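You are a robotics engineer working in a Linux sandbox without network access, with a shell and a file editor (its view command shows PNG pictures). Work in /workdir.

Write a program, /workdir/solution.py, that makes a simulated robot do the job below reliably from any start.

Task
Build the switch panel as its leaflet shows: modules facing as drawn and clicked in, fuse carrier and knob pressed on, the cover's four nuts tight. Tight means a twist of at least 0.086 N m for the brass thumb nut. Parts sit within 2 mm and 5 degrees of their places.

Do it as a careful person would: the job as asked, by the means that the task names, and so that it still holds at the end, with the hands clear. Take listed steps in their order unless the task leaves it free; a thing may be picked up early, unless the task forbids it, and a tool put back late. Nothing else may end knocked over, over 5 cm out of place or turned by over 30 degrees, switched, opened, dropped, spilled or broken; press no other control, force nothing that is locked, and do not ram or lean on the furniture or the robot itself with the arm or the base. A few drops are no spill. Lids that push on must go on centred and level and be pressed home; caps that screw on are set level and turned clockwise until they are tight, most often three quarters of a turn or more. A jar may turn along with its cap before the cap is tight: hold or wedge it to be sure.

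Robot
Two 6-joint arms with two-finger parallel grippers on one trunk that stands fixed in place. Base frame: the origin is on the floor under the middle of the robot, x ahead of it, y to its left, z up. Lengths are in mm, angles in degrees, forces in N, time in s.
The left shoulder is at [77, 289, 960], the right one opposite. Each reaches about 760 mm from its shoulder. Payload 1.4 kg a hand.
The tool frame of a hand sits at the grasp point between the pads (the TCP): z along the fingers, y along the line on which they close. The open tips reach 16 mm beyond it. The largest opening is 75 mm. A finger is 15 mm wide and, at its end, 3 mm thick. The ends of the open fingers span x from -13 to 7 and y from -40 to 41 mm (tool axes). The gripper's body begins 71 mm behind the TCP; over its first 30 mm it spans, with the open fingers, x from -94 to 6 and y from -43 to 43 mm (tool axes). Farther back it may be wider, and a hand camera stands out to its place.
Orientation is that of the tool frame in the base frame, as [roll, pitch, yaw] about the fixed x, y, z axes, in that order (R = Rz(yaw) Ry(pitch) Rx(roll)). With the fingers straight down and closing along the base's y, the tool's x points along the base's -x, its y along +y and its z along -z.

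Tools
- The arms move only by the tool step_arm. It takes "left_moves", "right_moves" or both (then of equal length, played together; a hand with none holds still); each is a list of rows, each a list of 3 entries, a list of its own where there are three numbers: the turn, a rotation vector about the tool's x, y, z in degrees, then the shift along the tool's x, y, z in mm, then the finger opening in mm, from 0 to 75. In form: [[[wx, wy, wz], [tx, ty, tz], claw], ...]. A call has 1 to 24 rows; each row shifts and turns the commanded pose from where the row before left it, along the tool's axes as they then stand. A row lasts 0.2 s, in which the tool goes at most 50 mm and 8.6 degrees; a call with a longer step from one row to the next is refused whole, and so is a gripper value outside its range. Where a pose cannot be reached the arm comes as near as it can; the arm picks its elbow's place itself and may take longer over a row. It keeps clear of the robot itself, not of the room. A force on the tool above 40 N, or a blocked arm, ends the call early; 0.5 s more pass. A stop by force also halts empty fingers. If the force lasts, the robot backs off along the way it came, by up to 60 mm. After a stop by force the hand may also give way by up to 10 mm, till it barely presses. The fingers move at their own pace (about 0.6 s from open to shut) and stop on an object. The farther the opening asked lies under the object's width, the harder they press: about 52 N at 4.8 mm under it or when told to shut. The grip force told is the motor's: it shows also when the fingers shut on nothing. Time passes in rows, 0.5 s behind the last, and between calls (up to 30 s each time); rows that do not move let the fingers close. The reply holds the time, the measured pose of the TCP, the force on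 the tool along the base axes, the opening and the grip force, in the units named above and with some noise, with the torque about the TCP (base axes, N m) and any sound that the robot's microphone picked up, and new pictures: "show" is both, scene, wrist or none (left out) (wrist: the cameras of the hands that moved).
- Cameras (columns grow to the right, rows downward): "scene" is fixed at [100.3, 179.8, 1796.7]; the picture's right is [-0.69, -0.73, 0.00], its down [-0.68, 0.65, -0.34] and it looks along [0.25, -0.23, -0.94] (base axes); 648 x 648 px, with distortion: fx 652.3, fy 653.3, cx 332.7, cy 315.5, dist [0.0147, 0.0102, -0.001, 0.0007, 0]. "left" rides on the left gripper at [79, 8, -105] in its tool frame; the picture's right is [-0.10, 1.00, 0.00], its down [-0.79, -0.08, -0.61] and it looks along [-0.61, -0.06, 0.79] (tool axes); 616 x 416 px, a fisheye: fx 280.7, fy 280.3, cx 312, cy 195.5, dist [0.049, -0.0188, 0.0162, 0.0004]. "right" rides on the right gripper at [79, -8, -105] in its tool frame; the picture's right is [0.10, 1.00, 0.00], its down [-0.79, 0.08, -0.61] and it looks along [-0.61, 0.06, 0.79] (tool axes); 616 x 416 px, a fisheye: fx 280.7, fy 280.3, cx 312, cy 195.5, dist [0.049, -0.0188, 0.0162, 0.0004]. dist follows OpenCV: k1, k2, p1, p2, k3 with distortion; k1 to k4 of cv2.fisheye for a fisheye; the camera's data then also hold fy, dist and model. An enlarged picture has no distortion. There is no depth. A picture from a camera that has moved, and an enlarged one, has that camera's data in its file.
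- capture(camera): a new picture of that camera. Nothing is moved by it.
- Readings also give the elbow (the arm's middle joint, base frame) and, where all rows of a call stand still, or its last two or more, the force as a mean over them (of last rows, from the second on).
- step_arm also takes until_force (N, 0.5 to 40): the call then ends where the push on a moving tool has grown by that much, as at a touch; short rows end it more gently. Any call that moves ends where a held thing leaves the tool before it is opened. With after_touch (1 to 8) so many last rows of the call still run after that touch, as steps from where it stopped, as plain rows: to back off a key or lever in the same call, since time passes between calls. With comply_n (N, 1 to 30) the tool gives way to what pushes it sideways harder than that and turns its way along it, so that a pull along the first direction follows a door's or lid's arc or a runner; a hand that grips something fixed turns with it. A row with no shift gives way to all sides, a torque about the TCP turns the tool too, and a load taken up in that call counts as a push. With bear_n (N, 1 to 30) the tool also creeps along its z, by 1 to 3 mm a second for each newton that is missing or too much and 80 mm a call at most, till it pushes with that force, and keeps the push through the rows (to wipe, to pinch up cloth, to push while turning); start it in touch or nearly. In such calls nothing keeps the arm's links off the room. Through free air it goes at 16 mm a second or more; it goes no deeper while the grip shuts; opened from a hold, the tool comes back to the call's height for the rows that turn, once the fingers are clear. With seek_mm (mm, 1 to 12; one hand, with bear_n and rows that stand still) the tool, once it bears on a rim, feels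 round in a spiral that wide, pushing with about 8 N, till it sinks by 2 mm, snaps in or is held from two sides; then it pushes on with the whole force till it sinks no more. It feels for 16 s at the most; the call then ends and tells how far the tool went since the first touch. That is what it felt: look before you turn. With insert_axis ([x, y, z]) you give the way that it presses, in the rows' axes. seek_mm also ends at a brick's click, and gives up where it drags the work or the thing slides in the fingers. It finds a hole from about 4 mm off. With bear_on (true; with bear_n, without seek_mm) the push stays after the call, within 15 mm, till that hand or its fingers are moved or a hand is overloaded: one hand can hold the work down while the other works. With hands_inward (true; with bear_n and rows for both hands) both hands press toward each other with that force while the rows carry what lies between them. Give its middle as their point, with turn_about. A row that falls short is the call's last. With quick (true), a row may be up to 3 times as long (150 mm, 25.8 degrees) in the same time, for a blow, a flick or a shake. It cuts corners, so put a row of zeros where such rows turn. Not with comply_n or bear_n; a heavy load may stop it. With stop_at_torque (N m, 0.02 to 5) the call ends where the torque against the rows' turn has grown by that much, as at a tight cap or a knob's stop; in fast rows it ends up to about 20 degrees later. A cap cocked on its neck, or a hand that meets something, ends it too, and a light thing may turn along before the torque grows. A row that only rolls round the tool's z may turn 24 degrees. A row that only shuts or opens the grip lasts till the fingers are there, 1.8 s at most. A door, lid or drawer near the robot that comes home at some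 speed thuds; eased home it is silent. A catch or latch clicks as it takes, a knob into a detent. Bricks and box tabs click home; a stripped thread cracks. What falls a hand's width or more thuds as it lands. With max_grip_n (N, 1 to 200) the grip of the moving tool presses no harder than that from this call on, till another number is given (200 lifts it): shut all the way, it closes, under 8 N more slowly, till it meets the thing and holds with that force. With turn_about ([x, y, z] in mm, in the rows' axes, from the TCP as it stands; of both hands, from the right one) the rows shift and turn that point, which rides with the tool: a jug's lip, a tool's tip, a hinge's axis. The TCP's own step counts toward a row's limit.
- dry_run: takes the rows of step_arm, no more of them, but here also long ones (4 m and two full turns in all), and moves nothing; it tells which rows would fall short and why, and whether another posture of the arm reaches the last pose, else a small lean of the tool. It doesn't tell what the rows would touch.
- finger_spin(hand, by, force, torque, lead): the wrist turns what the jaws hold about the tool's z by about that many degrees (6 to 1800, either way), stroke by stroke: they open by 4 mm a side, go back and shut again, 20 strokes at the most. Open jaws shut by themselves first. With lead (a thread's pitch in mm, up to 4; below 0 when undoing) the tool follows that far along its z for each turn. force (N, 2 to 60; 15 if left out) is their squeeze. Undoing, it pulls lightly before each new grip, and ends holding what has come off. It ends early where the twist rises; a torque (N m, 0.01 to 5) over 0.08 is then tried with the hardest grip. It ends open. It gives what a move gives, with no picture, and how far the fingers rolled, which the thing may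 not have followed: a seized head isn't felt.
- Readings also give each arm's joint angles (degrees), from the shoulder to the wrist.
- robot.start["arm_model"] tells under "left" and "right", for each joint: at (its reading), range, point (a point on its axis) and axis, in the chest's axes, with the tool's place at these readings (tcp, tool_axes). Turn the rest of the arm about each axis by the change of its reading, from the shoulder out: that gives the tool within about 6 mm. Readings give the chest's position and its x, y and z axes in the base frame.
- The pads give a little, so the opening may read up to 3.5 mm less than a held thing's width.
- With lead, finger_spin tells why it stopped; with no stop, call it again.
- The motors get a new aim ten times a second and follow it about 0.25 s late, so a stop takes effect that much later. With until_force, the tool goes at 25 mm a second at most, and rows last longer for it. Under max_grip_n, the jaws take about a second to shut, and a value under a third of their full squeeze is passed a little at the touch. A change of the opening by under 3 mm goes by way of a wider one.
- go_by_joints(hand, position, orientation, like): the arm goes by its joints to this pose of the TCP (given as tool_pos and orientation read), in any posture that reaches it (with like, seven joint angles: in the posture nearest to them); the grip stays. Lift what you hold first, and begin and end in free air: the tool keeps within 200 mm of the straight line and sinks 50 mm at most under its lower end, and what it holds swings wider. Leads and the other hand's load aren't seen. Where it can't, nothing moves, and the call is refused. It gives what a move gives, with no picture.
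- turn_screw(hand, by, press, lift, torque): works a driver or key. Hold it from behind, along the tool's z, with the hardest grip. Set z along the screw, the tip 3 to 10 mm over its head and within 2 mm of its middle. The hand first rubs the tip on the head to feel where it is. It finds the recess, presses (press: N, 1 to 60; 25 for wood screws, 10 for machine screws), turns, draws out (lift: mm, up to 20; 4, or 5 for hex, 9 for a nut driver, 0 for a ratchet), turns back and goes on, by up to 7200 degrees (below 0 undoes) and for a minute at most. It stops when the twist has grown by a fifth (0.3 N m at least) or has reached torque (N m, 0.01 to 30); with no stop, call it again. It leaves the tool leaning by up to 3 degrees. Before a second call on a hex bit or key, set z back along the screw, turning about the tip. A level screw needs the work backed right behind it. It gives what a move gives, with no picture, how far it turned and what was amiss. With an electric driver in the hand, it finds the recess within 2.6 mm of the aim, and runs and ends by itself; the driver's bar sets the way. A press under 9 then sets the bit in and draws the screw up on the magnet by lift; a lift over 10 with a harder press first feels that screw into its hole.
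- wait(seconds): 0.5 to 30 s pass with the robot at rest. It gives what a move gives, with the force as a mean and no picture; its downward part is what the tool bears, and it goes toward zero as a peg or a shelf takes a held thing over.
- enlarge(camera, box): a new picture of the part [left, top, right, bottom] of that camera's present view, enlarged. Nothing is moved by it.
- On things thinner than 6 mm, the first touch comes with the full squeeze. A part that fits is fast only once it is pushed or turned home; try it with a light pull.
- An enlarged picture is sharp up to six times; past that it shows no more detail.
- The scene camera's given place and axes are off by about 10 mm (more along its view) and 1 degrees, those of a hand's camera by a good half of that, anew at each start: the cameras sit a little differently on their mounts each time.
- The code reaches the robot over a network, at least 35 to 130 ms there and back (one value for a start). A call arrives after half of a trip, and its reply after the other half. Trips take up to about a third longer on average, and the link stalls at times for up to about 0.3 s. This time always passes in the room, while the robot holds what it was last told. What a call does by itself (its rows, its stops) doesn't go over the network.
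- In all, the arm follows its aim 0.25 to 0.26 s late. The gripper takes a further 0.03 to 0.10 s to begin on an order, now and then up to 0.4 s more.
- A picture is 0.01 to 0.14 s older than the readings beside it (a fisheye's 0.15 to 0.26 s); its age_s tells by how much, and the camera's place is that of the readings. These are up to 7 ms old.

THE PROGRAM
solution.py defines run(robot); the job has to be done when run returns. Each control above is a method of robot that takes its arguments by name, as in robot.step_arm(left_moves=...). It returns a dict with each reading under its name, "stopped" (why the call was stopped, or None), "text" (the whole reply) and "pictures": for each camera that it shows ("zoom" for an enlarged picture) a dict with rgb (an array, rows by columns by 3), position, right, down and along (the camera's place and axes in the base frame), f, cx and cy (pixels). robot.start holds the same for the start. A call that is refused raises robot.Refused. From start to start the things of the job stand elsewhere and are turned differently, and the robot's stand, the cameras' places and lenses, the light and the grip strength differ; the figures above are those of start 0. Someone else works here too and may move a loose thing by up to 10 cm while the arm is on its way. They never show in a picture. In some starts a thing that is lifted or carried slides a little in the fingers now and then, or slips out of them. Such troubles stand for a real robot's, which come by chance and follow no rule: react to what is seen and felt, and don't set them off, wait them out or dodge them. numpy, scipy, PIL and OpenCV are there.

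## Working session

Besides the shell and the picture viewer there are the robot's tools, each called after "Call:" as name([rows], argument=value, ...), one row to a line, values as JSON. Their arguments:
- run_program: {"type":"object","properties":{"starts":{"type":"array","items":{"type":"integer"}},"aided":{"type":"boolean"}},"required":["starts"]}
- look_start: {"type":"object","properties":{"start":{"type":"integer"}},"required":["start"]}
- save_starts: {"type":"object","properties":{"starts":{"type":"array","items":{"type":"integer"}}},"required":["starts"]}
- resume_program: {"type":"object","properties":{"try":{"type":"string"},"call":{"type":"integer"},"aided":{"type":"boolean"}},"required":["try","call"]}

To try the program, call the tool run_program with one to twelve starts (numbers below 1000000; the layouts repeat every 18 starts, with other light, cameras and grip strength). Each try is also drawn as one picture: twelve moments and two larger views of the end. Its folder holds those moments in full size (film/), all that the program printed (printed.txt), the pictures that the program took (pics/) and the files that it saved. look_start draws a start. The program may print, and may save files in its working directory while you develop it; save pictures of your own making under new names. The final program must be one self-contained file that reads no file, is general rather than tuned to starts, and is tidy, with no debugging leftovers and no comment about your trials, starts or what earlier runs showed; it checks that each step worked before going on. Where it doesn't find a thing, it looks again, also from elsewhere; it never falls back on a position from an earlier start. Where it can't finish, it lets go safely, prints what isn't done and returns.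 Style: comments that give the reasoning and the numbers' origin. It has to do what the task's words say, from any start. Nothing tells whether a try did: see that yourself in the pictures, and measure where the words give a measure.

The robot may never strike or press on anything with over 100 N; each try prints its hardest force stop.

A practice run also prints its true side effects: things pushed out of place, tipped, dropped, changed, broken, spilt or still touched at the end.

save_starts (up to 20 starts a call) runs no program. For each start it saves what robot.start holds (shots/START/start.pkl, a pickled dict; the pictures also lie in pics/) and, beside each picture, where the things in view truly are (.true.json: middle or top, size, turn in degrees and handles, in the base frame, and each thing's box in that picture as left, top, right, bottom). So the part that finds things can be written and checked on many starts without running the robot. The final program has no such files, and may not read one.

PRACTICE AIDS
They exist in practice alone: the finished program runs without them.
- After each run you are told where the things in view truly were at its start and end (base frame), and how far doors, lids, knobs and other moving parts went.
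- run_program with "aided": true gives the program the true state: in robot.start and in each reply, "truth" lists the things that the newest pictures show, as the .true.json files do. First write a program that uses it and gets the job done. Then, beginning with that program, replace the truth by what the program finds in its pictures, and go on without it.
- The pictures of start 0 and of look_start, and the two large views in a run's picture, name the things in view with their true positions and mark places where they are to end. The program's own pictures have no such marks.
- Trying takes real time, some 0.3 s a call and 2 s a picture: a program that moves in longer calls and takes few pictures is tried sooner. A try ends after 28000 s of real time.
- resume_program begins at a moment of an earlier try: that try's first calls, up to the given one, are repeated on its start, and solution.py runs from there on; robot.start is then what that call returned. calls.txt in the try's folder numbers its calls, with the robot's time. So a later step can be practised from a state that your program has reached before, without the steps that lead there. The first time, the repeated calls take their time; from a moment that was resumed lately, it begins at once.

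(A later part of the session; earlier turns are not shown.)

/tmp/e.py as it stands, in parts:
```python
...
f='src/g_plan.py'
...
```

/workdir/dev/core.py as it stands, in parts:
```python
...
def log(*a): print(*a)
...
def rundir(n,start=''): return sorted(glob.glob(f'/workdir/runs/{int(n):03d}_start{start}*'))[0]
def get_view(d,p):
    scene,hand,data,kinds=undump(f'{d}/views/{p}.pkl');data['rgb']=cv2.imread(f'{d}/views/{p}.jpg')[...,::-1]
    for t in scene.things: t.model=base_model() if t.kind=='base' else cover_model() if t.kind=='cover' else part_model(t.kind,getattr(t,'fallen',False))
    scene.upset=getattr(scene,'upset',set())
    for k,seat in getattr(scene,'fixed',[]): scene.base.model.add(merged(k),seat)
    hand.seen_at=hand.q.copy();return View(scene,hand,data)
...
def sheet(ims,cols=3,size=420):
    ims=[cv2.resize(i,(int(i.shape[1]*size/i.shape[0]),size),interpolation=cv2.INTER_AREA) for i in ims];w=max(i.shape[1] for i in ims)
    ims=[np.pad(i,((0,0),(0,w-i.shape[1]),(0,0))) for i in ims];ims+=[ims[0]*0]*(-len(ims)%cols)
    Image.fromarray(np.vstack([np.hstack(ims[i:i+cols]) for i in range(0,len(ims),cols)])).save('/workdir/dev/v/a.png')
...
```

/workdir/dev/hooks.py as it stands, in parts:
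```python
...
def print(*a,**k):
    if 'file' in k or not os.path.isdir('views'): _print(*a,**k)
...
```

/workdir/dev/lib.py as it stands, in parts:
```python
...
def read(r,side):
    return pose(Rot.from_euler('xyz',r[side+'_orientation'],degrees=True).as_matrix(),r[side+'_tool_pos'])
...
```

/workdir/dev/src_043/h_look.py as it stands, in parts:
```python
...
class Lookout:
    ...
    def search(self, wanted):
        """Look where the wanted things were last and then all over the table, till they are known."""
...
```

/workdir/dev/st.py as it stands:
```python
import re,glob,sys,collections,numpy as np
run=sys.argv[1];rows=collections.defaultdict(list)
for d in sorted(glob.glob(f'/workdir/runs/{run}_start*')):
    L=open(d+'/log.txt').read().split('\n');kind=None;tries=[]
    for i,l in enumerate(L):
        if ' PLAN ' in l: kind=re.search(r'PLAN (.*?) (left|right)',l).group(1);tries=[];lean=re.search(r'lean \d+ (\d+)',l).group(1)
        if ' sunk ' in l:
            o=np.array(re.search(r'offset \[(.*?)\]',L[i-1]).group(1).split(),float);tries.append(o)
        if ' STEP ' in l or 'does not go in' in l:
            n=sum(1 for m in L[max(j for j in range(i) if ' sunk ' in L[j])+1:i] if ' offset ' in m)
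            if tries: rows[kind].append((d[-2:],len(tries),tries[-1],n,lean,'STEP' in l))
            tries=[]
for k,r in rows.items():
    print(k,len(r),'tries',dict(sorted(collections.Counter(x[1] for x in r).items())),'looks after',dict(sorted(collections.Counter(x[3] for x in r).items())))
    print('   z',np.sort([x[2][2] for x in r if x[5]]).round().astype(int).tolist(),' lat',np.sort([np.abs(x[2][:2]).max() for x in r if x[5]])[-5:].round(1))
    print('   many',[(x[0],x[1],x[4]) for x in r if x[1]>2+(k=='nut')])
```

Call:
run_program(starts=[94,98,138,78,81,82,83,86,88,97,105,93], aided=true)

```text
start 94: the program ran to its end; ended at 3439 s after 2315 calls; force stops 0; side effects: none; picture: runs/043_start94/film.png
truly, at the start (base frame, mm): yellow switch panel base middle [529.0, 35.0, 770.0], turned -92.0 degrees; brown cover plate middle [582.0, 362.0, 754.0], turned 2.0 degrees; grey fuse base middle [761.0, -255.0, 755.0], turned -64.0 degrees; red pilot lamp module middle [533.0, -167.0, 756.0], turned 169.0 degrees; rocker switch middle [498.0, -436.0, 758.0], turned -86.0 degrees; rocker switch middle [743.0, -438.0, 758.0], turned -50.0 degrees; rocker switch middle [419.0, -274.0, 758.0], turned -95.0 degrees; rocker switch middle [628.0, -363.0, 758.0], turned 68.0 degrees; dimmer module middle [496.0, -272.0, 760.0], turned 44.0 degrees; black usb module middle [668.0, -233.0, 755.0], turned 72.0 degrees; three-pin socket module middle [406.0, -208.0, 755.0], turned -2.0 degrees; three-pin socket module middle [386.0, -404.0, 755.0], turned 81.0 degrees; three-pin socket module middle [744.0, -332.0, 755.0], turned -102.0 degrees; blue fuse carrier middle [553.0, -376.0, 751.0], turned -36.0 degrees; black dimmer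 knob middle [604.0, -186.0, 747.0], turned -137.0 degrees; brass thumb nut middle [487.0, 230.0, 747.0], turned 160.0 degrees
truly, at the end (base frame, mm): yellow switch panel base middle [526.0, 36.0, 770.0], turned -91.0 degrees; brown cover plate middle [526.0, 30.0, 790.0], turned -90.0 degrees; grey fuse base middle [564.0, 108.0, 783.0], turned -91.0 degrees; red pilot lamp module middle [564.0, 85.0, 784.0], turned -91.0 degrees; rocker switch middle [563.0, 40.0, 786.0], turned -91.0 degrees; rocker switch middle [563.0, -5.0, 786.0], turned -91.0 degrees; rocker switch middle [564.0, 63.0, 786.0], turned -90.0 degrees; rocker switch middle [563.0, 18.0, 786.0], turned -90.0 degrees; dimmer module middle [563.0, -39.0, 788.0], turned -91.0 degrees; black usb module middle [490.0, 97.0, 783.0], turned -91.0 degrees; three-pin socket module middle [490.0, 52.0, 783.0], turned -91.0 degrees; three-pin socket module middle [489.0, 7.0, 783.0], turned -90.0 degrees; three-pin socket module middle [489.0, -38.0, 783.0], turned -90.0 degrees; blue fuse carrier middle [563.0, 108.0, 800.0], turned 89.0 degrees; black dimmer knob middle [563.0, -39.0, 806.0], turned -119.0 degrees; brass thumb nut middle [459.0, -89.0, 799.0], turned 142.0 degrees

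start 98: the program ran to its end; ended at 3554 s after 2326 calls; force stops 0; side effects: none; picture: runs/043_start98/film.png
truly, at the start (base frame, mm): yellow switch panel base middle [532.0, 40.0, 770.0], turned -92.0 degrees; brown cover plate middle [558.0, 365.0, 754.0], turned 1.0 degrees; grey fuse base middle [640.0, -210.0, 755.0], turned 88.0 degrees; red pilot lamp module middle [407.0, -419.0, 756.0], turned -82.0 degrees; rocker switch middle [458.0, -162.0, 758.0], turned -153.0 degrees; rocker switch middle [595.0, -390.0, 758.0], turned 140.0 degrees; rocker switch middle [554.0, -320.0, 758.0], turned -81.0 degrees; rocker switch middle [575.0, -263.0, 758.0], turned 15.0 degrees; dimmer module middle [398.0, -109.0, 760.0], turned -96.0 degrees; black usb module middle [391.0, -278.0, 755.0], turned -155.0 degrees; three-pin socket module middle [400.0, -39.0, 755.0], turned 178.0 degrees; three-pin socket module middle [476.0, -369.0, 755.0], turned 153.0 degrees; three-pin socket module middle [485.0, -257.0, 755.0], turned -3.0 degrees; blue fuse carrier middle [748.0, -369.0, 751.0], turned 64.0 degrees; black dimmer knob middle [741.0, -268.0, 747.0], turned -108.0 degrees; brass thumb nut middle [510.0, 217.0, 747.0], turned 140.0 degrees
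truly, at the end (base frame, mm): yellow switch panel base middle [531.0, 41.0, 770.0], turned -92.0 degrees; brown cover plate middle [530.0, 34.0, 790.0], turned -92.0 degrees; grey fuse base middle [570.0, 111.0, 783.0], turned 88.0 degrees; red pilot lamp module middle [570.0, 89.0, 784.0], turned 88.0 degrees; rocker switch middle [569.0, 66.0, 786.0], turned -92.0 degrees; rocker switch middle [566.0, -1.0, 786.0], turned -92.0 degrees; rocker switch middle [568.0, 44.0, 786.0], turned -92.0 degrees; rocker switch middle [567.0, 21.0, 786.0], turned -92.0 degrees; dimmer module middle [565.0, -35.0, 788.0], turned -93.0 degrees; black usb module middle [496.0, 103.0, 783.0], turned -93.0 degrees; three-pin socket module middle [494.0, 58.0, 783.0], turned -92.0 degrees; three-pin socket module middle [491.0, -32.0, 783.0], turned -92.0 degrees; three-pin socket module middle [493.0, 13.0, 783.0], turned -92.0 degrees; blue fuse carrier middle [570.0, 111.0, 800.0], turned 89.0 degrees; black dimmer knob middle [565.0, -35.0, 806.0], turned -58.0 degrees; brass thumb nut middle [460.0, -82.0, 799.0], turned 131.0 degrees

start 138: the program ran to its end; ended at 2896 s after 1982 calls; force stops 0; side effects: none; picture: runs/043_start138/film.png
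truly, at the start (base frame, mm): yellow switch panel base middle [470.0, 37.0, 770.0], turned -90.0 degrees; brown cover plate middle [524.0, 373.0, 754.0], turned -4.0 degrees; grey fuse base middle [381.0, -432.0, 755.0], turned 83.0 degrees; red pilot lamp module middle [422.0, -140.0, 756.0], turned 73.0 degrees; rocker switch middle [628.0, -359.0, 758.0], turned -73.0 degrees; rocker switch middle [670.0, -214.0, 758.0], turned 71.0 degrees; rocker switch middle [538.0, -209.0, 758.0], turned 83.0 degrees; rocker switch middle [556.0, -411.0, 758.0], turned -90.0 degrees; dimmer module middle [332.0, -92.0, 760.0], turned -12.0 degrees; black usb module middle [361.0, -360.0, 755.0], turned 29.0 degrees; three-pin socket module middle [398.0, -216.0, 755.0], turned 66.0 degrees; three-pin socket module middle [334.0, -9.0, 755.0], turned 40.0 degrees; three-pin socket module middle [509.0, -334.0, 755.0], turned -20.0 degrees; blue fuse carrier middle [468.0, -191.0, 751.0], turned -14.0 degrees; black dimmer knob middle [548.0, -139.0, 747.0], turned -42.0 degrees; brass thumb nut middle [360.0, 188.0, 747.0], turned 119.0 degrees
truly, at the end (base frame, mm): yellow switch panel base middle [447.0, 36.0, 770.0], turned -89.0 degrees; brown cover plate middle [447.0, 30.0, 790.0], turned -89.0 degrees; grey fuse base middle [482.0, 109.0, 783.0], turned 91.0 degrees; red pilot lamp module middle [483.0, 86.0, 784.0], turned 91.0 degrees; rocker switch middle [484.0, 64.0, 786.0], turned -89.0 degrees; rocker switch middle [485.0, -4.0, 786.0], turned -89.0 degrees; rocker switch middle [484.0, 19.0, 786.0], turned -89.0 degrees; rocker switch middle [484.0, 41.0, 786.0], turned -90.0 degrees; dimmer module middle [485.0, -38.0, 788.0], turned -89.0 degrees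; black usb module middle [409.0, 96.0, 783.0], turned -89.0 degrees; three-pin socket module middle [411.0, -39.0, 783.0], turned -89.0 degrees; three-pin socket module middle [411.0, 6.0, 783.0], turned -89.0 degrees; three-pin socket module middle [410.0, 51.0, 783.0], turned -89.0 degrees; blue fuse carrier middle [482.0, 109.0, 800.0], turned -90.0 degrees; black dimmer knob middle [485.0, -38.0, 806.0], turned -24.0 degrees; brass thumb nut middle [515.0, -89.0, 799.0], turned 174.0 degrees

start 78: the program ran to its end; ended at 2802 s after 1797 calls; force stops 0; side effects: none; picture: runs/043_start78/film.png
truly, at the start (base frame, mm): yellow switch panel base middle [474.0, -18.0, 770.0], turned -90.0 degrees; brown cover plate middle [495.0, 320.0, 754.0], turned 0.0 degrees; grey fuse base middle [406.0, -378.0, 755.0], turned 22.0 degrees; red pilot lamp module middle [350.0, -380.0, 756.0], turned 143.0 degrees; rocker switch middle [647.0, -271.0, 758.0], turned 139.0 degrees; rocker switch middle [542.0, -467.0, 758.0], turned 141.0 degrees; rocker switch middle [687.0, -371.0, 758.0], turned 44.0 degrees; rocker switch middle [588.0, -386.0, 758.0], turned -98.0 degrees; dimmer module middle [341.0, -16.0, 760.0], turned -60.0 degrees; black usb module middle [493.0, -302.0, 755.0], turned -173.0 degrees; three-pin socket module middle [344.0, -158.0, 755.0], turned 2.0 degrees; three-pin socket module middle [351.0, -312.0, 755.0], turned -86.0 degrees; three-pin socket module middle [463.0, -208.0, 755.0], turned 80.0 degrees; blue fuse carrier middle [374.0, -235.0, 751.0], turned 157.0 degrees; black dimmer knob middle [335.0, -483.0, 747.0], turned -176.0 degrees; brass thumb nut middle [342.0, -99.0, 747.0], turned -163.0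 degrees
truly, at the end (base frame, mm): yellow switch panel base middle [471.0, -16.0, 770.0], turned -89.0 degrees; brown cover plate middle [472.0, -24.0, 790.0], turned -89.0 degrees; grey fuse base middle [507.0, 56.0, 783.0], turned 90.0 degrees; red pilot lamp module middle [507.0, 34.0, 784.0], turned 91.0 degrees; rocker switch middle [508.0, -34.0, 786.0], turned -89.0 degrees; rocker switch middle [508.0, -11.0, 786.0], turned -90.0 degrees; rocker switch middle [509.0, -56.0, 786.0], turned -89.0 degrees; rocker switch middle [508.0, 11.0, 786.0], turned -89.0 degrees; dimmer module middle [509.0, -90.0, 788.0], turned -89.0 degrees; black usb module middle [433.0, 44.0, 783.0], turned -90.0 degrees; three-pin socket module middle [434.0, -46.0, 783.0], turned -90.0 degrees; three-pin socket module middle [434.0, -1.0, 783.0], turned -90.0 degrees; three-pin socket module middle [435.0, -91.0, 783.0], turned -89.0 degrees; blue fuse carrier middle [507.0, 56.0, 800.0], turned -90.0 degrees; black dimmer knob middle [509.0, -90.0, 806.0], turned -134.0 degrees; brass thumb nut middle [539.0, -141.0, 799.0], turned -151.0 degrees

start 81: the program ran to its end; ended at 2648 s after 1790 calls; force stops 0; side effects: none; picture: runs/043_start81/film.png
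truly, at the start (base frame, mm): yellow switch panel base middle [383.0, -6.0, 770.0], turned -87.0 degrees; brown cover plate middle [403.0, 315.0, 754.0], turned -5.0 degrees; grey fuse base middle [548.0, -478.0, 755.0], turned -81.0 degrees; red pilot lamp module middle [364.0, -196.0, 756.0], turned -82.0 degrees; rocker switch middle [367.0, -284.0, 758.0], turned 95.0 degrees; rocker switch middle [457.0, -347.0, 758.0], turned 101.0 degrees; rocker switch middle [568.0, -387.0, 758.0], turned 120.0 degrees; rocker switch middle [442.0, -200.0, 758.0], turned -68.0 degrees; dimmer module middle [490.0, -413.0, 760.0], turned -43.0 degrees; black usb module middle [277.0, -293.0, 755.0], turned -107.0 degrees; three-pin socket module middle [441.0, -286.0, 755.0], turned -59.0 degrees; three-pin socket module middle [348.0, -406.0, 755.0], turned -122.0 degrees; three-pin socket module middle [553.0, -289.0, 755.0], turned 10.0 degrees; blue fuse carrier middle [243.0, -171.0, 751.0], turned 144.0 degrees; black dimmer knob middle [287.0, -446.0, 747.0], turned -9.0 degrees; brass thumb nut middle [259.0, 76.0, 747.0], turned -16.0 degrees
truly, at the end (base frame, mm): yellow switch panel base middle [382.0, -5.0, 770.0], turned -88.0 degrees; brown cover plate middle [383.0, -12.0, 790.0], turned -88.0 degrees; grey fuse base middle [416.0, 68.0, 783.0], turned -88.0 degrees; red pilot lamp module middle [417.0, 46.0, 785.0], turned -88.0 degrees; rocker switch middle [419.0, 1.0, 786.0], turned -88.0 degrees; rocker switch middle [418.0, 23.0, 786.0], turned -88.0 degrees; rocker switch middle [421.0, -44.0, 786.0], turned -88.0 degrees; rocker switch middle [420.0, -22.0, 786.0], turned -88.0 degrees; dimmer module middle [422.0, -78.0, 788.0], turned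 -88.0 degrees; black usb module middle [343.0, 54.0, 783.0], turned -88.0 degrees; three-pin socket module middle [346.0, -36.0, 783.0], turned -88.0 degrees; three-pin socket module middle [345.0, 9.0, 783.0], turned -88.0 degrees; three-pin socket module middle [348.0, -81.0, 783.0], turned -88.0 degrees; blue fuse carrier middle [417.0, 68.0, 800.0], turned -89.0 degrees; black dimmer knob middle [422.0, -78.0, 806.0], turned -14.0 degrees; brass thumb nut middle [453.0, -128.0, 799.0], turned -51.0 degrees

start 82: the program ran to its end; ended at 3089 s after 2069 calls; force stops 0; side effects: none; picture: runs/043_start82/film.png
truly, at the start (base frame, mm): yellow switch panel base middle [488.0, 42.0, 770.0], turned -90.0 degrees; brown cover plate middle [522.0, 356.0, 754.0], turned -2.0 degrees; grey fuse base middle [431.0, -430.0, 755.0], turned -62.0 degrees; red pilot lamp module middle [438.0, -314.0, 756.0], turned -81.0 degrees; rocker switch middle [516.0, -266.0, 758.0], turned 120.0 degrees; rocker switch middle [501.0, -332.0, 758.0], turned -148.0 degrees; rocker switch middle [607.0, -329.0, 758.0], turned 156.0 degrees; rocker switch middle [700.0, -339.0, 758.0], turned 117.0 degrees; dimmer module middle [464.0, -175.0, 760.0], turned -58.0 degrees; black usb module middle [361.0, -286.0, 755.0], turned -52.0 degrees; three-pin socket module middle [369.0, -177.0, 755.0], turned 100.0 degrees; three-pin socket module middle [338.0, -416.0, 755.0], turned 52.0 degrees; three-pin socket module middle [543.0, -150.0, 755.0], turned 91.0 degrees; blue fuse carrier middle [428.0, -374.0, 751.0], turned 128.0 degrees; black dimmer knob middle [705.0, -219.0, 747.0], turned -145.0 degrees; brass thumb nut middle [328.0, 49.0,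 747.0], turned 145.0 degrees
truly, at the end (base frame, mm): yellow switch panel base middle [485.0, 43.0, 770.0], turned -90.0 degrees; brown cover plate middle [486.0, 35.0, 790.0], turned -90.0 degrees; grey fuse base middle [521.0, 115.0, 783.0], turned -89.0 degrees; red pilot lamp module middle [521.0, 92.0, 784.0], turned -90.0 degrees; rocker switch middle [522.0, 47.0, 786.0], turned -90.0 degrees; rocker switch middle [522.0, 70.0, 786.0], turned -90.0 degrees; rocker switch middle [522.0, 25.0, 786.0], turned -90.0 degrees; rocker switch middle [522.0, 2.0, 786.0], turned -89.0 degrees; dimmer module middle [523.0, -32.0, 788.0], turned -90.0 degrees; black usb module middle [448.0, 103.0, 783.0], turned -90.0 degrees; three-pin socket module middle [448.0, 58.0, 783.0], turned -90.0 degrees; three-pin socket module middle [448.0, 13.0, 783.0], turned -90.0 degrees; three-pin socket module middle [449.0, -32.0, 783.0], turned -90.0 degrees; blue fuse carrier middle [521.0, 115.0, 800.0], turned 89.0 degrees; black dimmer knob middle [523.0, -32.0, 806.0], turned -107.0 degrees; brass thumb nut middle [420.0, -84.0, 799.0], turned 111.0 degrees

start 83: the program ran to its end; ended at 2629 s after 1788 calls; force stops 0; side effects: none; picture: runs/043_start83/film.png
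truly, at the start (base frame, mm): yellow switch panel base middle [427.0, 40.0, 770.0], turned -86.0 degrees; brown cover plate middle [462.0, 369.0, 754.0], turned -4.0 degrees; grey fuse base middle [476.0, -229.0, 755.0], turned -105.0 degrees; red pilot lamp module middle [299.0, -389.0, 756.0], turned -22.0 degrees; rocker switch middle [295.0, -288.0, 758.0], turned -35.0 degrees; rocker switch middle [628.0, -259.0, 758.0], turned -176.0 degrees; rocker switch middle [403.0, -425.0, 758.0], turned -105.0 degrees; rocker switch middle [637.0, -360.0, 758.0], turned -81.0 degrees; dimmer module middle [283.0, -12.0, 760.0], turned -98.0 degrees; black usb module middle [369.0, -349.0, 755.0], turned -11.0 degrees; three-pin socket module middle [330.0, -197.0, 755.0], turned -163.0 degrees; three-pin socket module middle [447.0, -169.0, 755.0], turned 93.0 degrees; three-pin socket module middle [558.0, -267.0, 755.0], turned 173.0 degrees; blue fuse carrier middle [591.0, -411.0, 751.0], turned -33.0 degrees; black dimmer knob middle [522.0, -340.0, 747.0], turned 72.0 degrees; brass thumb nut middle [385.0, 244.0, 747.0], turned -173.0 degrees
truly, at the end (base frame, mm): yellow switch panel base middle [425.0, 41.0, 770.0], turned -86.0 degrees; brown cover plate middle [426.0, 34.0, 790.0], turned -85.0 degrees; grey fuse base middle [456.0, 116.0, 783.0], turned -86.0 degrees; red pilot lamp module middle [458.0, 93.0, 784.0], turned 94.0 degrees; rocker switch middle [462.0, 48.0, 786.0], turned -85.0 degrees; rocker switch middle [463.0, 26.0, 786.0], turned -86.0 degrees; rocker switch middle [460.0, 71.0, 786.0], turned -86.0 degrees; rocker switch middle [465.0, 4.0, 786.0], turned -86.0 degrees; dimmer module middle [468.0, -30.0, 788.0], turned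 -86.0 degrees; black usb module middle [384.0, 99.0, 783.0], turned -86.0 degrees; three-pin socket module middle [387.0, 54.0, 783.0], turned -86.0 degrees; three-pin socket module middle [394.0, -36.0, 783.0], turned -86.0 degrees; three-pin socket module middle [390.0, 9.0, 783.0], turned -86.0 degrees; blue fuse carrier middle [456.0, 116.0, 800.0], turned 94.0 degrees; black dimmer knob middle [468.0, -30.0, 806.0], turned 120.0 degrees; brass thumb nut middle [351.0, 148.0, 799.0], turned 165.0 degrees

start 86: the program ran to its end; ended at 2951 s after 2033 calls; force stops 0; side effects: none; picture: runs/043_start86/film.png
truly, at the start (base frame, mm): yellow switch panel base middle [446.0, 143.0, 770.0], turned -74.0 degrees; brown cover plate middle [560.0, 463.0, 754.0], turned 1.0 degrees; grey fuse base middle [538.0, -211.0, 755.0], turned 94.0 degrees; red pilot lamp module middle [623.0, -242.0, 756.0], turned 100.0 degrees; rocker switch middle [365.0, -289.0, 758.0], turned -118.0 degrees; rocker switch middle [617.0, -325.0, 758.0], turned 99.0 degrees; rocker switch middle [621.0, -149.0, 758.0], turned 100.0 degrees; rocker switch middle [459.0, -164.0, 758.0], turned 154.0 degrees; dimmer module middle [537.0, -318.0, 760.0], turned -96.0 degrees; black usb module middle [381.0, -168.0, 755.0], turned -93.0 degrees; three-pin socket module middle [453.0, -95.0, 755.0], turned -1.0 degrees; three-pin socket module middle [437.0, -250.0, 755.0], turned -170.0 degrees; three-pin socket module middle [534.0, -126.0, 755.0], turned -102.0 degrees; blue fuse carrier middle [688.0, -287.0, 751.0], turned 96.0 degrees; black dimmer knob middle [424.0, -334.0, 747.0], turned 38.0 degrees; brass thumb nut middle [318.0, 386.0, 747.0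], turned -53.0 degrees
truly, at the end (base frame, mm): yellow switch panel base middle [445.0, 144.0, 770.0], turned -74.0 degrees; brown cover plate middle [446.0, 138.0, 790.0], turned -74.0 degrees; grey fuse base middle [460.0, 223.0, 783.0], turned -74.0 degrees; red pilot lamp module middle [467.0, 201.0, 784.0], turned -74.0 degrees; rocker switch middle [479.0, 158.0, 786.0], turned -74.0 degrees; rocker switch middle [485.0, 136.0, 786.0], turned -74.0 degrees; rocker switch middle [491.0, 115.0, 786.0], turned -74.0 degrees; rocker switch middle [473.0, 180.0, 786.0], turned -74.0 degrees; dimmer module middle [500.0, 82.0, 788.0], turned -75.0 degrees; black usb module middle [393.0, 192.0, 783.0], turned -74.0 degrees; three-pin socket module middle [405.0, 149.0, 783.0], turned -74.0 degrees; three-pin socket module middle [429.0, 62.0, 783.0], turned -74.0 degrees; three-pin socket module middle [417.0, 105.0, 783.0], turned -74.0 degrees; blue fuse carrier middle [461.0, 223.0, 800.0], turned 105.0 degrees; black dimmer knob middle [500.0, 82.0, 806.0], turned 94.0 degrees; brass thumb nut middle [415.0, 5.0, 799.0], turned 176.0 degrees

start 88: the program ran to its end; ended at 2655 s after 1707 calls; force stops 0; side effects: none; picture: runs/043_start88/film.png
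truly, at the start (base frame, mm): yellow switch panel base middle [433.0, 7.0, 770.0], turned -92.0 degrees; brown cover plate middle [480.0, 323.0, 754.0], turned 0.0 degrees; grey fuse base middle [313.0, -422.0, 755.0], turned -74.0 degrees; red pilot lamp module middle [307.0, -347.0, 756.0], turned -62.0 degrees; rocker switch middle [481.0, -358.0, 758.0], turned 179.0 degrees; rocker switch middle [382.0, -294.0, 758.0], turned 102.0 degrees; rocker switch middle [464.0, -426.0, 758.0], turned 73.0 degrees; rocker switch middle [537.0, -295.0, 758.0], turned 121.0 degrees; dimmer module middle [402.0, -188.0, 760.0], turned -107.0 degrees; black usb module middle [303.0, -140.0, 755.0], turned 175.0 degrees; three-pin socket module middle [330.0, -229.0, 755.0], turned 11.0 degrees; three-pin socket module middle [543.0, -412.0, 755.0], turned 4.0 degrees; three-pin socket module middle [450.0, -290.0, 755.0], turned -97.0 degrees; blue fuse carrier middle [594.0, -333.0, 751.0], turned -104.0 degrees; black dimmer knob middle [524.0, -213.0, 747.0], turned -59.0 degrees; brass thumb nut middle [296.0, -72.0, 747.0], turned 121.0 degrees
truly, at the end (base frame, mm): yellow switch panel base middle [430.0, 7.0, 770.0], turned -93.0 degrees; brown cover plate middle [429.0, -1.0, 790.0], turned -93.0 degrees; grey fuse base middle [470.0, 77.0, 783.0], turned 87.0 degrees; red pilot lamp module middle [469.0, 54.0, 784.0], turned 86.0 degrees; rocker switch middle [465.0, -13.0, 786.0], turned -93.0 degrees; rocker switch middle [468.0, 32.0, 786.0], turned -93.0 degrees; rocker switch middle [467.0, 9.0, 786.0], turned -93.0 degrees; rocker switch middle [464.0, -36.0, 786.0], turned -93.0 degrees; dimmer module middle [462.0, -69.0, 788.0], turned -93.0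 degrees; black usb module middle [396.0, 70.0, 783.0], turned -93.0 degrees; three-pin socket module middle [391.0, -20.0, 783.0], turned -93.0 degrees; three-pin socket module middle [388.0, -65.0, 783.0], turned -94.0 degrees; three-pin socket module middle [393.0, 25.0, 783.0], turned -93.0 degrees; blue fuse carrier middle [470.0, 77.0, 800.0], turned -95.0 degrees; black dimmer knob middle [462.0, -69.0, 806.0], turned -21.0 degrees; brass thumb nut middle [488.0, -123.0, 799.0], turned 127.0 degrees

start 97: the program ran to its end; ended at 4267 s after 2949 calls; force stops 0; side effects: none; picture: runs/043_start97/film.png
truly, at the start (base frame, mm): yellow switch panel base middle [530.0, 24.0, 770.0], turned -91.0 degrees; brown cover plate middle [621.0, 373.0, 754.0], turned -1.0 degrees; grey fuse base middle [633.0, -330.0, 755.0], turned 177.0 degrees; red pilot lamp module middle [392.0, -192.0, 756.0], turned -89.0 degrees; rocker switch middle [492.0, -348.0, 758.0], turned -179.0 degrees; rocker switch middle [698.0, -231.0, 758.0], turned -30.0 degrees; rocker switch middle [576.0, -218.0, 758.0], turned 163.0 degrees; rocker switch middle [582.0, -404.0, 758.0], turned 180.0 degrees; dimmer module middle [493.0, -167.0, 760.0], turned 90.0 degrees; black usb module middle [390.0, -55.0, 755.0], turned 177.0 degrees; three-pin socket module middle [426.0, -413.0, 755.0], turned 55.0 degrees; three-pin socket module middle [510.0, -268.0, 755.0], turned -139.0 degrees; three-pin socket module middle [701.0, -392.0, 755.0], turned 99.0 degrees; blue fuse carrier middle [691.0, -296.0, 751.0], turned -97.0 degrees; black dimmer knob middle [419.0, -328.0, 747.0], turned 58.0 degrees; brass thumb nut middle [383.0, 48.0, 747.0],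 turned 48.0 degrees
truly, at the end (base frame, mm): yellow switch panel base middle [530.0, 16.0, 770.0], turned -93.0 degrees; brown cover plate middle [530.0, 8.0, 790.0], turned 87.0 degrees; grey fuse base middle [570.0, 86.0, 783.0], turned -93.0 degrees; red pilot lamp module middle [569.0, 63.0, 784.0], turned -93.0 degrees; rocker switch middle [568.0, 41.0, 786.0], turned -93.0 degrees; rocker switch middle [565.0, -26.0, 786.0], turned -93.0 degrees; rocker switch middle [567.0, 19.0, 786.0], turned -93.0 degrees; rocker switch middle [566.0, -4.0, 786.0], turned -93.0 degrees; dimmer module middle [563.0, -60.0, 788.0], turned -93.0 degrees; black usb module middle [496.0, 78.0, 783.0], turned -93.0 degrees; three-pin socket module middle [491.0, -12.0, 783.0], turned -93.0 degrees; three-pin socket module middle [493.0, 33.0, 783.0], turned -92.0 degrees; three-pin socket module middle [489.0, -56.0, 783.0], turned -93.0 degrees; blue fuse carrier middle [569.0, 86.0, 800.0], turned -93.0 degrees; black dimmer knob middle [563.0, -60.0, 806.0], turned 113.0 degrees; brass thumb nut middle [469.0, 131.0, 799.0], turned -139.0 degrees

start 105: the program ran to its end; ended at 3137 s after 2156 calls; force stops 0; side effects: none; picture: runs/043_start105/film.png
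truly, at the start (base frame, mm): yellow switch panel base middle [520.0, 37.0, 770.0], turned -90.0 degrees; brown cover plate middle [536.0, 369.0, 754.0], turned -1.0 degrees; grey fuse base middle [540.0, -187.0, 755.0], turned 62.0 degrees; red pilot lamp module middle [649.0, -360.0, 756.0], turned -173.0 degrees; rocker switch middle [744.0, -335.0, 758.0], turned -23.0 degrees; rocker switch middle [642.0, -264.0, 758.0], turned 63.0 degrees; rocker switch middle [407.0, -344.0, 758.0], turned -106.0 degrees; rocker switch middle [575.0, -415.0, 758.0], turned 108.0 degrees; dimmer module middle [386.0, 6.0, 760.0], turned 163.0 degrees; black usb module middle [474.0, -187.0, 755.0], turned -83.0 degrees; three-pin socket module middle [433.0, -276.0, 755.0], turned -16.0 degrees; three-pin socket module middle [457.0, -405.0, 755.0], turned 175.0 degrees; three-pin socket module middle [393.0, -109.0, 755.0], turned 178.0 degrees; blue fuse carrier middle [551.0, -254.0, 751.0], turned 82.0 degrees; black dimmer knob middle [619.0, -158.0, 747.0], turned 94.0 degrees; brass thumb nut middle [434.0, 242.0, 747.0], turned 6.0 degrees
truly, at the end (base frame, mm): yellow switch panel base middle [518.0, 39.0, 770.0], turned -88.0 degrees; brown cover plate middle [519.0, 32.0, 790.0], turned -88.0 degrees; grey fuse base middle [552.0, 112.0, 783.0], turned -88.0 degrees; red pilot lamp module middle [553.0, 89.0, 784.0], turned -88.0 degrees; rocker switch middle [557.0, -1.0, 786.0], turned -88.0 degrees; rocker switch middle [556.0, 22.0, 786.0], turned -88.0 degrees; rocker switch middle [554.0, 67.0, 786.0], turned -88.0 degrees; rocker switch middle [555.0, 44.0, 786.0], turned -88.0 degrees; dimmer module middle [558.0, -34.0, 788.0], turned -88.0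 degrees; black usb module middle [479.0, 98.0, 783.0], turned -88.0 degrees; three-pin socket module middle [484.0, -37.0, 783.0], turned -89.0 degrees; three-pin socket module middle [482.0, 8.0, 783.0], turned -88.0 degrees; three-pin socket module middle [481.0, 53.0, 783.0], turned -88.0 degrees; blue fuse carrier middle [552.0, 112.0, 800.0], turned 92.0 degrees; black dimmer knob middle [558.0, -34.0, 806.0], turned 126.0 degrees; brass thumb nut middle [448.0, 148.0, 799.0], turned 61.0 degrees

start 93: the program ran to its end; ended at 4061 s after 2635 calls; force stops 0; side effects: none; picture: runs/043_start93/film.png
truly, at the start (base frame, mm): yellow switch panel base middle [504.0, 4.0, 770.0], turned -85.0 degrees; brown cover plate middle [545.0, 320.0, 754.0], turned 0.0 degrees; grey fuse base middle [517.0, -285.0, 755.0], turned -54.0 degrees; red pilot lamp module middle [405.0, -389.0, 756.0], turned 49.0 degrees; rocker switch middle [486.0, -451.0, 758.0], turned 142.0 degrees; rocker switch middle [657.0, -259.0, 758.0], turned -85.0 degrees; rocker switch middle [579.0, -436.0, 758.0], turned -97.0 degrees; rocker switch middle [620.0, -320.0, 758.0], turned 69.0 degrees; dimmer module middle [653.0, -403.0, 760.0], turned -96.0 degrees; black usb module middle [478.0, -370.0, 755.0], turned -176.0 degrees; three-pin socket module middle [405.0, -239.0, 755.0], turned -3.0 degrees; three-pin socket module middle [554.0, -350.0, 755.0], turned -173.0 degrees; three-pin socket module middle [538.0, -211.0, 755.0], turned -75.0 degrees; blue fuse carrier middle [728.0, -386.0, 751.0], turned 74.0 degrees; black dimmer knob middle [603.0, -484.0, 747.0], turned 171.0 degrees; brass thumb nut middle [382.0, 35.0, 747.0], turned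 80.0 degrees
truly, at the end (base frame, mm): yellow switch panel base middle [503.0, 3.0, 770.0], turned -85.0 degrees; brown cover plate middle [503.0, -5.0, 790.0], turned -85.0 degrees; grey fuse base middle [534.0, 78.0, 783.0], turned -85.0 degrees; red pilot lamp module middle [536.0, 55.0, 784.0], turned 95.0 degrees; rocker switch middle [540.0, 11.0, 786.0], turned -85.0 degrees; rocker switch middle [544.0, -34.0, 786.0], turned -85.0 degrees; rocker switch middle [538.0, 33.0, 786.0], turned -85.0 degrees; rocker switch middle [542.0, -12.0, 786.0], turned -85.0 degrees; dimmer module middle [546.0, -68.0, 788.0], turned -85.0 degrees; black usb module middle [461.0, 60.0, 783.0], turned -85.0 degrees; three-pin socket module middle [469.0, -29.0, 783.0], turned -85.0 degrees; three-pin socket module middle [465.0, 15.0, 783.0], turned -85.0 degrees; three-pin socket module middle [473.0, -74.0, 783.0], turned -85.0 degrees; blue fuse carrier middle [533.0, 78.0, 800.0], turned 96.0 degrees; black dimmer knob middle [546.0, -68.0, 806.0], turned -111.0 degrees; brass thumb nut middle [580.0, -117.0, 799.0], turned 89.0 degrees
```

```bash
cd /workdir/dev; for s in 94 98 138 78 81 82 83 86 88 97 105 93; do echo "== $s"; ./sm 043_$s "TROUBLE|CRASH|END|REFUSED" 190 | sed -E "s/the commanded pose is now the measured one//; s/'//g"; done; python3 st.py 043 | grep -E "tries|many \[\("
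```

```text
== 94
524 c421 p106 TROUBLE the rocker is not where it should be [fit, fetch, pick, reach, align, sight]
793 c639 p154 TROUBLE the rocker is not where it should be [fit, fetch, pick, sight]
1049 c842 p199 TROUBLE the usb is not where it should be [fit, fetch, pick, sight]
3758 c2201 p413 TROUBLE the knob does not go home [fit, press]
3896 c2315 p438 END 0 left 3438
== 98
1169 c934 p230 TROUBLE the right arm was stopped: stopped in row 16 (right hand): the held thing left the tool;  [fit, set_in, travel, go, 
1268 c1004 p248 TROUBLE the socket is not where it should be [fit, fetch, pick, sight]
3924 c2326 p449 END 0 left 3554
== 138
444 c393 p99 TROUBLE the rocker is not where it should be [fit, fetch, pick, reach, align, sight]
3279 c1912 p360 TROUBLE a pose is out of the right arms reach [fit, set_in, bring, align, lower, reading]
3392 c1982 p375 END 0 left 2896
== 78
3258 c1797 p331 END 0 left 2802
== 81
3290 c1790 p326 END 0 left 2648
== 82
1019 c834 p208 TROUBLE the socket is not where it should be [fit, fetch, pick, reach, sight]
3541 c2069 p396 END 0 left 3089
== 83
310 c264 p72 TROUBLE the lamp is not where it should be [fit, fetch, pick, reach, align, sight]
3091 c1788 p331 END 0 left 2628
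== 86
726 c608 p153 TROUBLE the rocker is not where it should be [fit, fetch, pick, reach, align, sight]
3436 c2033 p382 END 0 left 2951
== 88
3253 c1707 p305 END 0 left 2654
== 97
862 c718 p172 TROUBLE the right arm fell short [fit, let_go, slide, follow]
1243 c1025 p241 TROUBLE the left arm was stopped: stopped in row 9 (left hand): the held thing left the tool;  [fit, set_in, travel, go, fo
2510 c1566 p337 TROUBLE the right hand does not come to rest where it should [fit, set_in, bring, align]
2727 c1685 p359 TROUBLE the right arm was stopped: stopped in row 2 (right hand): the held thing left the tool;  [fit, screw_down, shut, set_
4702 c2949 p574 END 0 left 4266
== 105
1080 c925 p221 TROUBLE the left arm was stopped: stopped in row 8 (left hand): the held thing left the tool;  [fit, set_in, travel, go, fol
3603 c2156 p397 END 0 left 3137
== 93
615 c488 p118 TROUBLE the rocker is not where it should be [fit, fetch, pick, sight]
826 c662 p158 TROUBLE the right arm was stopped: stopped in row 12 (right hand): the held thing left the tool;  [fit, set_in, travel, go, f
869 c697 p167 TROUBLE the right arm was stopped: stopped in row 22 (right hand): the held thing left the tool;  [fit, fetch, set_down, travel
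1315 c1002 p239 TROUBLE the cover does not go in [fit, set_in]
1371 c1036 p246 TROUBLE the cover is not where it should be [fit, fetch, pick, sight]
2409 c1473 p321 TROUBLE the nut does not go in [fit, set_in]
4415 c2635 p515 END 0 left 4061Traceback (most recent call last):
  File "/workdir/dev/st.py", line 10, in <module>
    n=sum(1 for m in L[max(j for j in range(i) if ' sunk ' in L[j])+1:i] if ' offset ' in m)
                       ~~~^^^^^^^^^^^^^^^^^^^^^^^^^^^^^^^^^^^^^^^^^
ValueError: max() iterable argument is empty
```

View /workdir/runs/043_start97/film.png

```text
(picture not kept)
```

```bash
cd /workdir/dev; cat > nuts.py <<'E'
import re,glob,sys
for d in sorted(glob.glob(f'/workdir/runs/{sys.argv[1]}_start*')):
    out=[];st=tw=None;n=0
    for l in open(d+'/log.txt'):
        if ' PLAN nut' in l: n=0
        if ' sunk ' in l: n+=1
        if ' stroke ' in l: st=l
        if ' twist ' in l: tw=l
        if 'STEP nut' in l:
            a=int(re.search(r'stroke (\d+)',st)[1]);b=re.search(r'twist (\d+) \[(.*?)\]',tw);f=re.search(r'foot (\S+)',st)
            out.append(f"{a+int(b[1])}/{b[2].split()[2]}/{f[1][:2] if f else '-'}/t{n}")
    print(d[-8:],*out)
E
python3 nuts.py 043; ./rg 043_94 400 414 150 "PLAN|offset|TROUBLE|HEARD"; ./rg 043_93 222 247 150 "PLAN|offset|TROUBLE|HEARD|held|shut";  ./rg 043_97 345 362 150 "PLAN|offset|TROUBLE|HEARD|stroke|sunk|SCREW"; cat > /tmp/a.py <<'E'
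exec(open('core.py').read())
a=get_view(rundir(42,80),192).picture.rgb[10:200,400:616]
import re
L=open(rundir(43,97)+'/log.txt').read();p=int(re.search(r'p(\d+)\] large cover',L)[1])
b=get_view(rundir(43,97),p).picture.rgb
c=get_view(rundir(42,76),252).picture.rgb
sheet([cv2.resize(a,None,fx=3,fy=3,interpolation=cv2.INTER_CUBIC).astype(np.uint8),(255*(b/255)**.6).astype(np.uint8),c.astype(np.uint8)],3,480)
E
python3 /tmp/a.py
```

```text
start105 2169/0.32/52/t2 2140/0.36/52/t2 2162/0.32/52/t3 2188/0.32/52/t2
start138 2158/0.31/0./t2 2159/0.33/52/t3 2176/0.32/52/t2 2144/0.33/52/t2
_start78 2190/0.34/0./t2 2157/0.33/52/t3 2183/0.33/52/t3 2159/0.34/52/t2
_start81 2171/0.4/0./t2 2205/0.31/52/t2 2167/0.33/52/t2 2169/0.35/52/t2
_start82 2228/0.34/0./t2 2152/0.41/0./t2 2159/0.35/52/t2 2318/0.35/52/t2
_start83 2194/0.36/52/t2 2170/0.31/0./t2 2154/0.35/52/t2 2168/0.31/52/t2
_start86 2189/0.32/0./t2 2123/0.32/0./t2 2141/0.32/52/t5 2172/0.33/52/t2
_start88 2215/0.31/0./t2 2205/0.31/52/t2 2148/0.33/52/t2 2182/0.31/52/t2
_start93 2312/0.32/0./t2 2173/0.39/52/t2 2192/0.36/52/t5 2166/0.34/52/t3
_start94 2161/0.36/0./t2 2149/0.32/0./t2 2156/0.35/52/t2 2141/0.33/52/t3
_start97 2162/0.32/52/t2 2153/0.42/52/t2 2168/0.31/52/t2 2161/0.31/52/t2
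_start98 2165/0.34/0./t2 2188/0.31/0./t3 2168/0.36/52/t3 2138/0.33/52/t2
c2145 p400 offset [-0.22 -0.21 0.38 -0.41 -0.26 0.05] short [-0.62 -0.13 0.6 ] [-3.9 -3.4 3.9] T [-1.2 3.1] yaw -134 tilt 0 foot 58.0
c2149 p401 offset [-2.91 -1.12 2.58 0.1 -0.26 -0.27] short [-2.01 -1.03 -8.63] [0.1 -0.4 -2.1] T [-0.2 1.3] yaw -133 tilt 0 foot 58.0
c2159 p403 offset [-1.95 -0.68 2.48 0.14 -0.3 -0.57] short [-2.64 -1.31 -8.81] [0.3 -0.6 -2.5] T [-0.2 1.3] yaw -133 tilt 0 foot 58.0
c2168 p405 offset [-1.86 -0.65 2.37 0.09 -0.25 -0.58] short [-2.47 -0.52 -8.56] [-0.5 -0.1 -2. ] T [-0.2 1.3] yaw -133 tilt 0 foot 58.0
c2177 p407 offset [-2.01 -0.73 2.5 0.02 -0.19 -0.54] short [-3.26 -1.36 -11.14] [0.8 -0.1 -1.7] T [-0.2 1.3] yaw -133 tilt 0 foot 58.0
c2192 p411 offset [-1.98 -0.7 2.54 0.05 -0.11 -0.41] short [-2.6 -0.68 -9.01] [0.2 0.6 -1.3] T [-0.2 1.3] yaw -133 tilt 0 foot 58.0
c2201 p413 offset [-1.95 -0.74 2.48 0.02 -0.09 -0.51] short [-2.69 -1.72 -9.26] [0.1 -0.8 -1.9] T [-0.2 1.3] yaw -133 tilt 0 foot 58.0
c2201 p413 TROUBLE the knob does not go home ['fit', 'press']
c929 p222 shut 25.7 54.7 [-2.54 -1.11 -2.93]
c932 p223 held [2.03 -0.11 3.18 0.15 -0.5 -0.42]
c949 p227 offset [0.7 0.15 11.43 0.24 0.03 0.01] short [0.52 -0.12 5.24] [-0.7 1.3 2.7] T [1.1 0.3] yaw 0 tilt 1 foot 59.0
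c971 p232 offset [0.87 0.31 11.37 0.18 0.15 0.13] short [0.26 -1.05 5.19] [1.2 0.9 3. ] T [1.5 0.4] yaw 1 tilt 0 foot 59.0
c980 p234 offset [-1.92 -0.19 12.06 -0.18 0.45 0.08] short [-0.07 0.35 5.94] [3.2 -1.5 3.9] T [-1.3 -0.2] yaw 1 tilt 0 foot 61.0
c989 p236 offset [1.51 -0.68 12.13 -0.14 0.36 -0.05] short [-0.8 -0.01 6.15] [4.3 -0.7 5. ] T [2.1 -0.9] yaw 0 tilt 0 foot 61.0
c1001 p239 offset [0.29 1.6 11.84 0.03 0.05 0.22] short [0.18 -0.34 5.29] [0.7 -0.1 2.5] T [0.8 2. ] yaw 1 tilt 0 foot 60.0
c1002 p239 TROUBLE the cover does not go in ['fit', 'set_in']
c1022 p243 PLAN cover left 8.7 lean 35 35 [557. 319.] 
c1033 p245 shut 25.4 54.7 [0.31 -0.22 0.23]
c1036 p246 TROUBLE the cover is not where it should be ['fit', 'fetch', 'pick', 'sight']
c1629 p350 offset [-0.13 3.9 9.21 -0.41 0.66 -0.5 ] short [2.32 0.77 6.9 ] [0.5 -1. 5.7] T [-238.9 -131. ] yaw -152 tilt 0 foot 52.0
c1629 p350 sunk 0.0
c1647 p354 offset [0.8 0.61 3.75 -0.72 0.88 -0.21] short [0.6 0.91 1.82] [-0.2 -1.2 4.3] T [-240.7 -129.3] yaw -152 tilt 0 foot 52.0
c1647 p354 sunk 4.4
c1650 p354 SCREW right lean 30 75
c1667 p357 stroke 73 73 m [-0.01 0.13 0.06] h [-0.07 0.07 4.42] miss [1.1 -1.82 0.33] T [-238.9 -131. ] yaw -152 tilt 0 foot 52.0
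c1675 p358 stroke 147 73 m [0.06 0.03 0.06] h [-0.08 0.08 4.28] miss [2.26 -2.76 1.04] T [-238.9 -131. ] yaw -152 tilt 0 foot 52.0
c1683 p359 stroke 219 73 m [0.04 0.05 0.05] h [-0.09 0.08 4.07] miss [2.36 -1.07 0.47] T [-238.9 -131. ] yaw -152 tilt 0 foot 52.0
c1685 p359 TROUBLE the right arm was stopped: stopped in row 2 (right hand): the held thing left the tool; the commanded pose is now the measured
c1697 p362 offset [-1.13 0.03 6.34 -0.07 -1.49 0.31] short [-0.9 1.74 1.14] [-1.2 -0.8 -0.4] T [-238.9 -131. ] yaw -152 tilt 0 foot 52.0
c1697 p362 SCREW right lean 30 45
```

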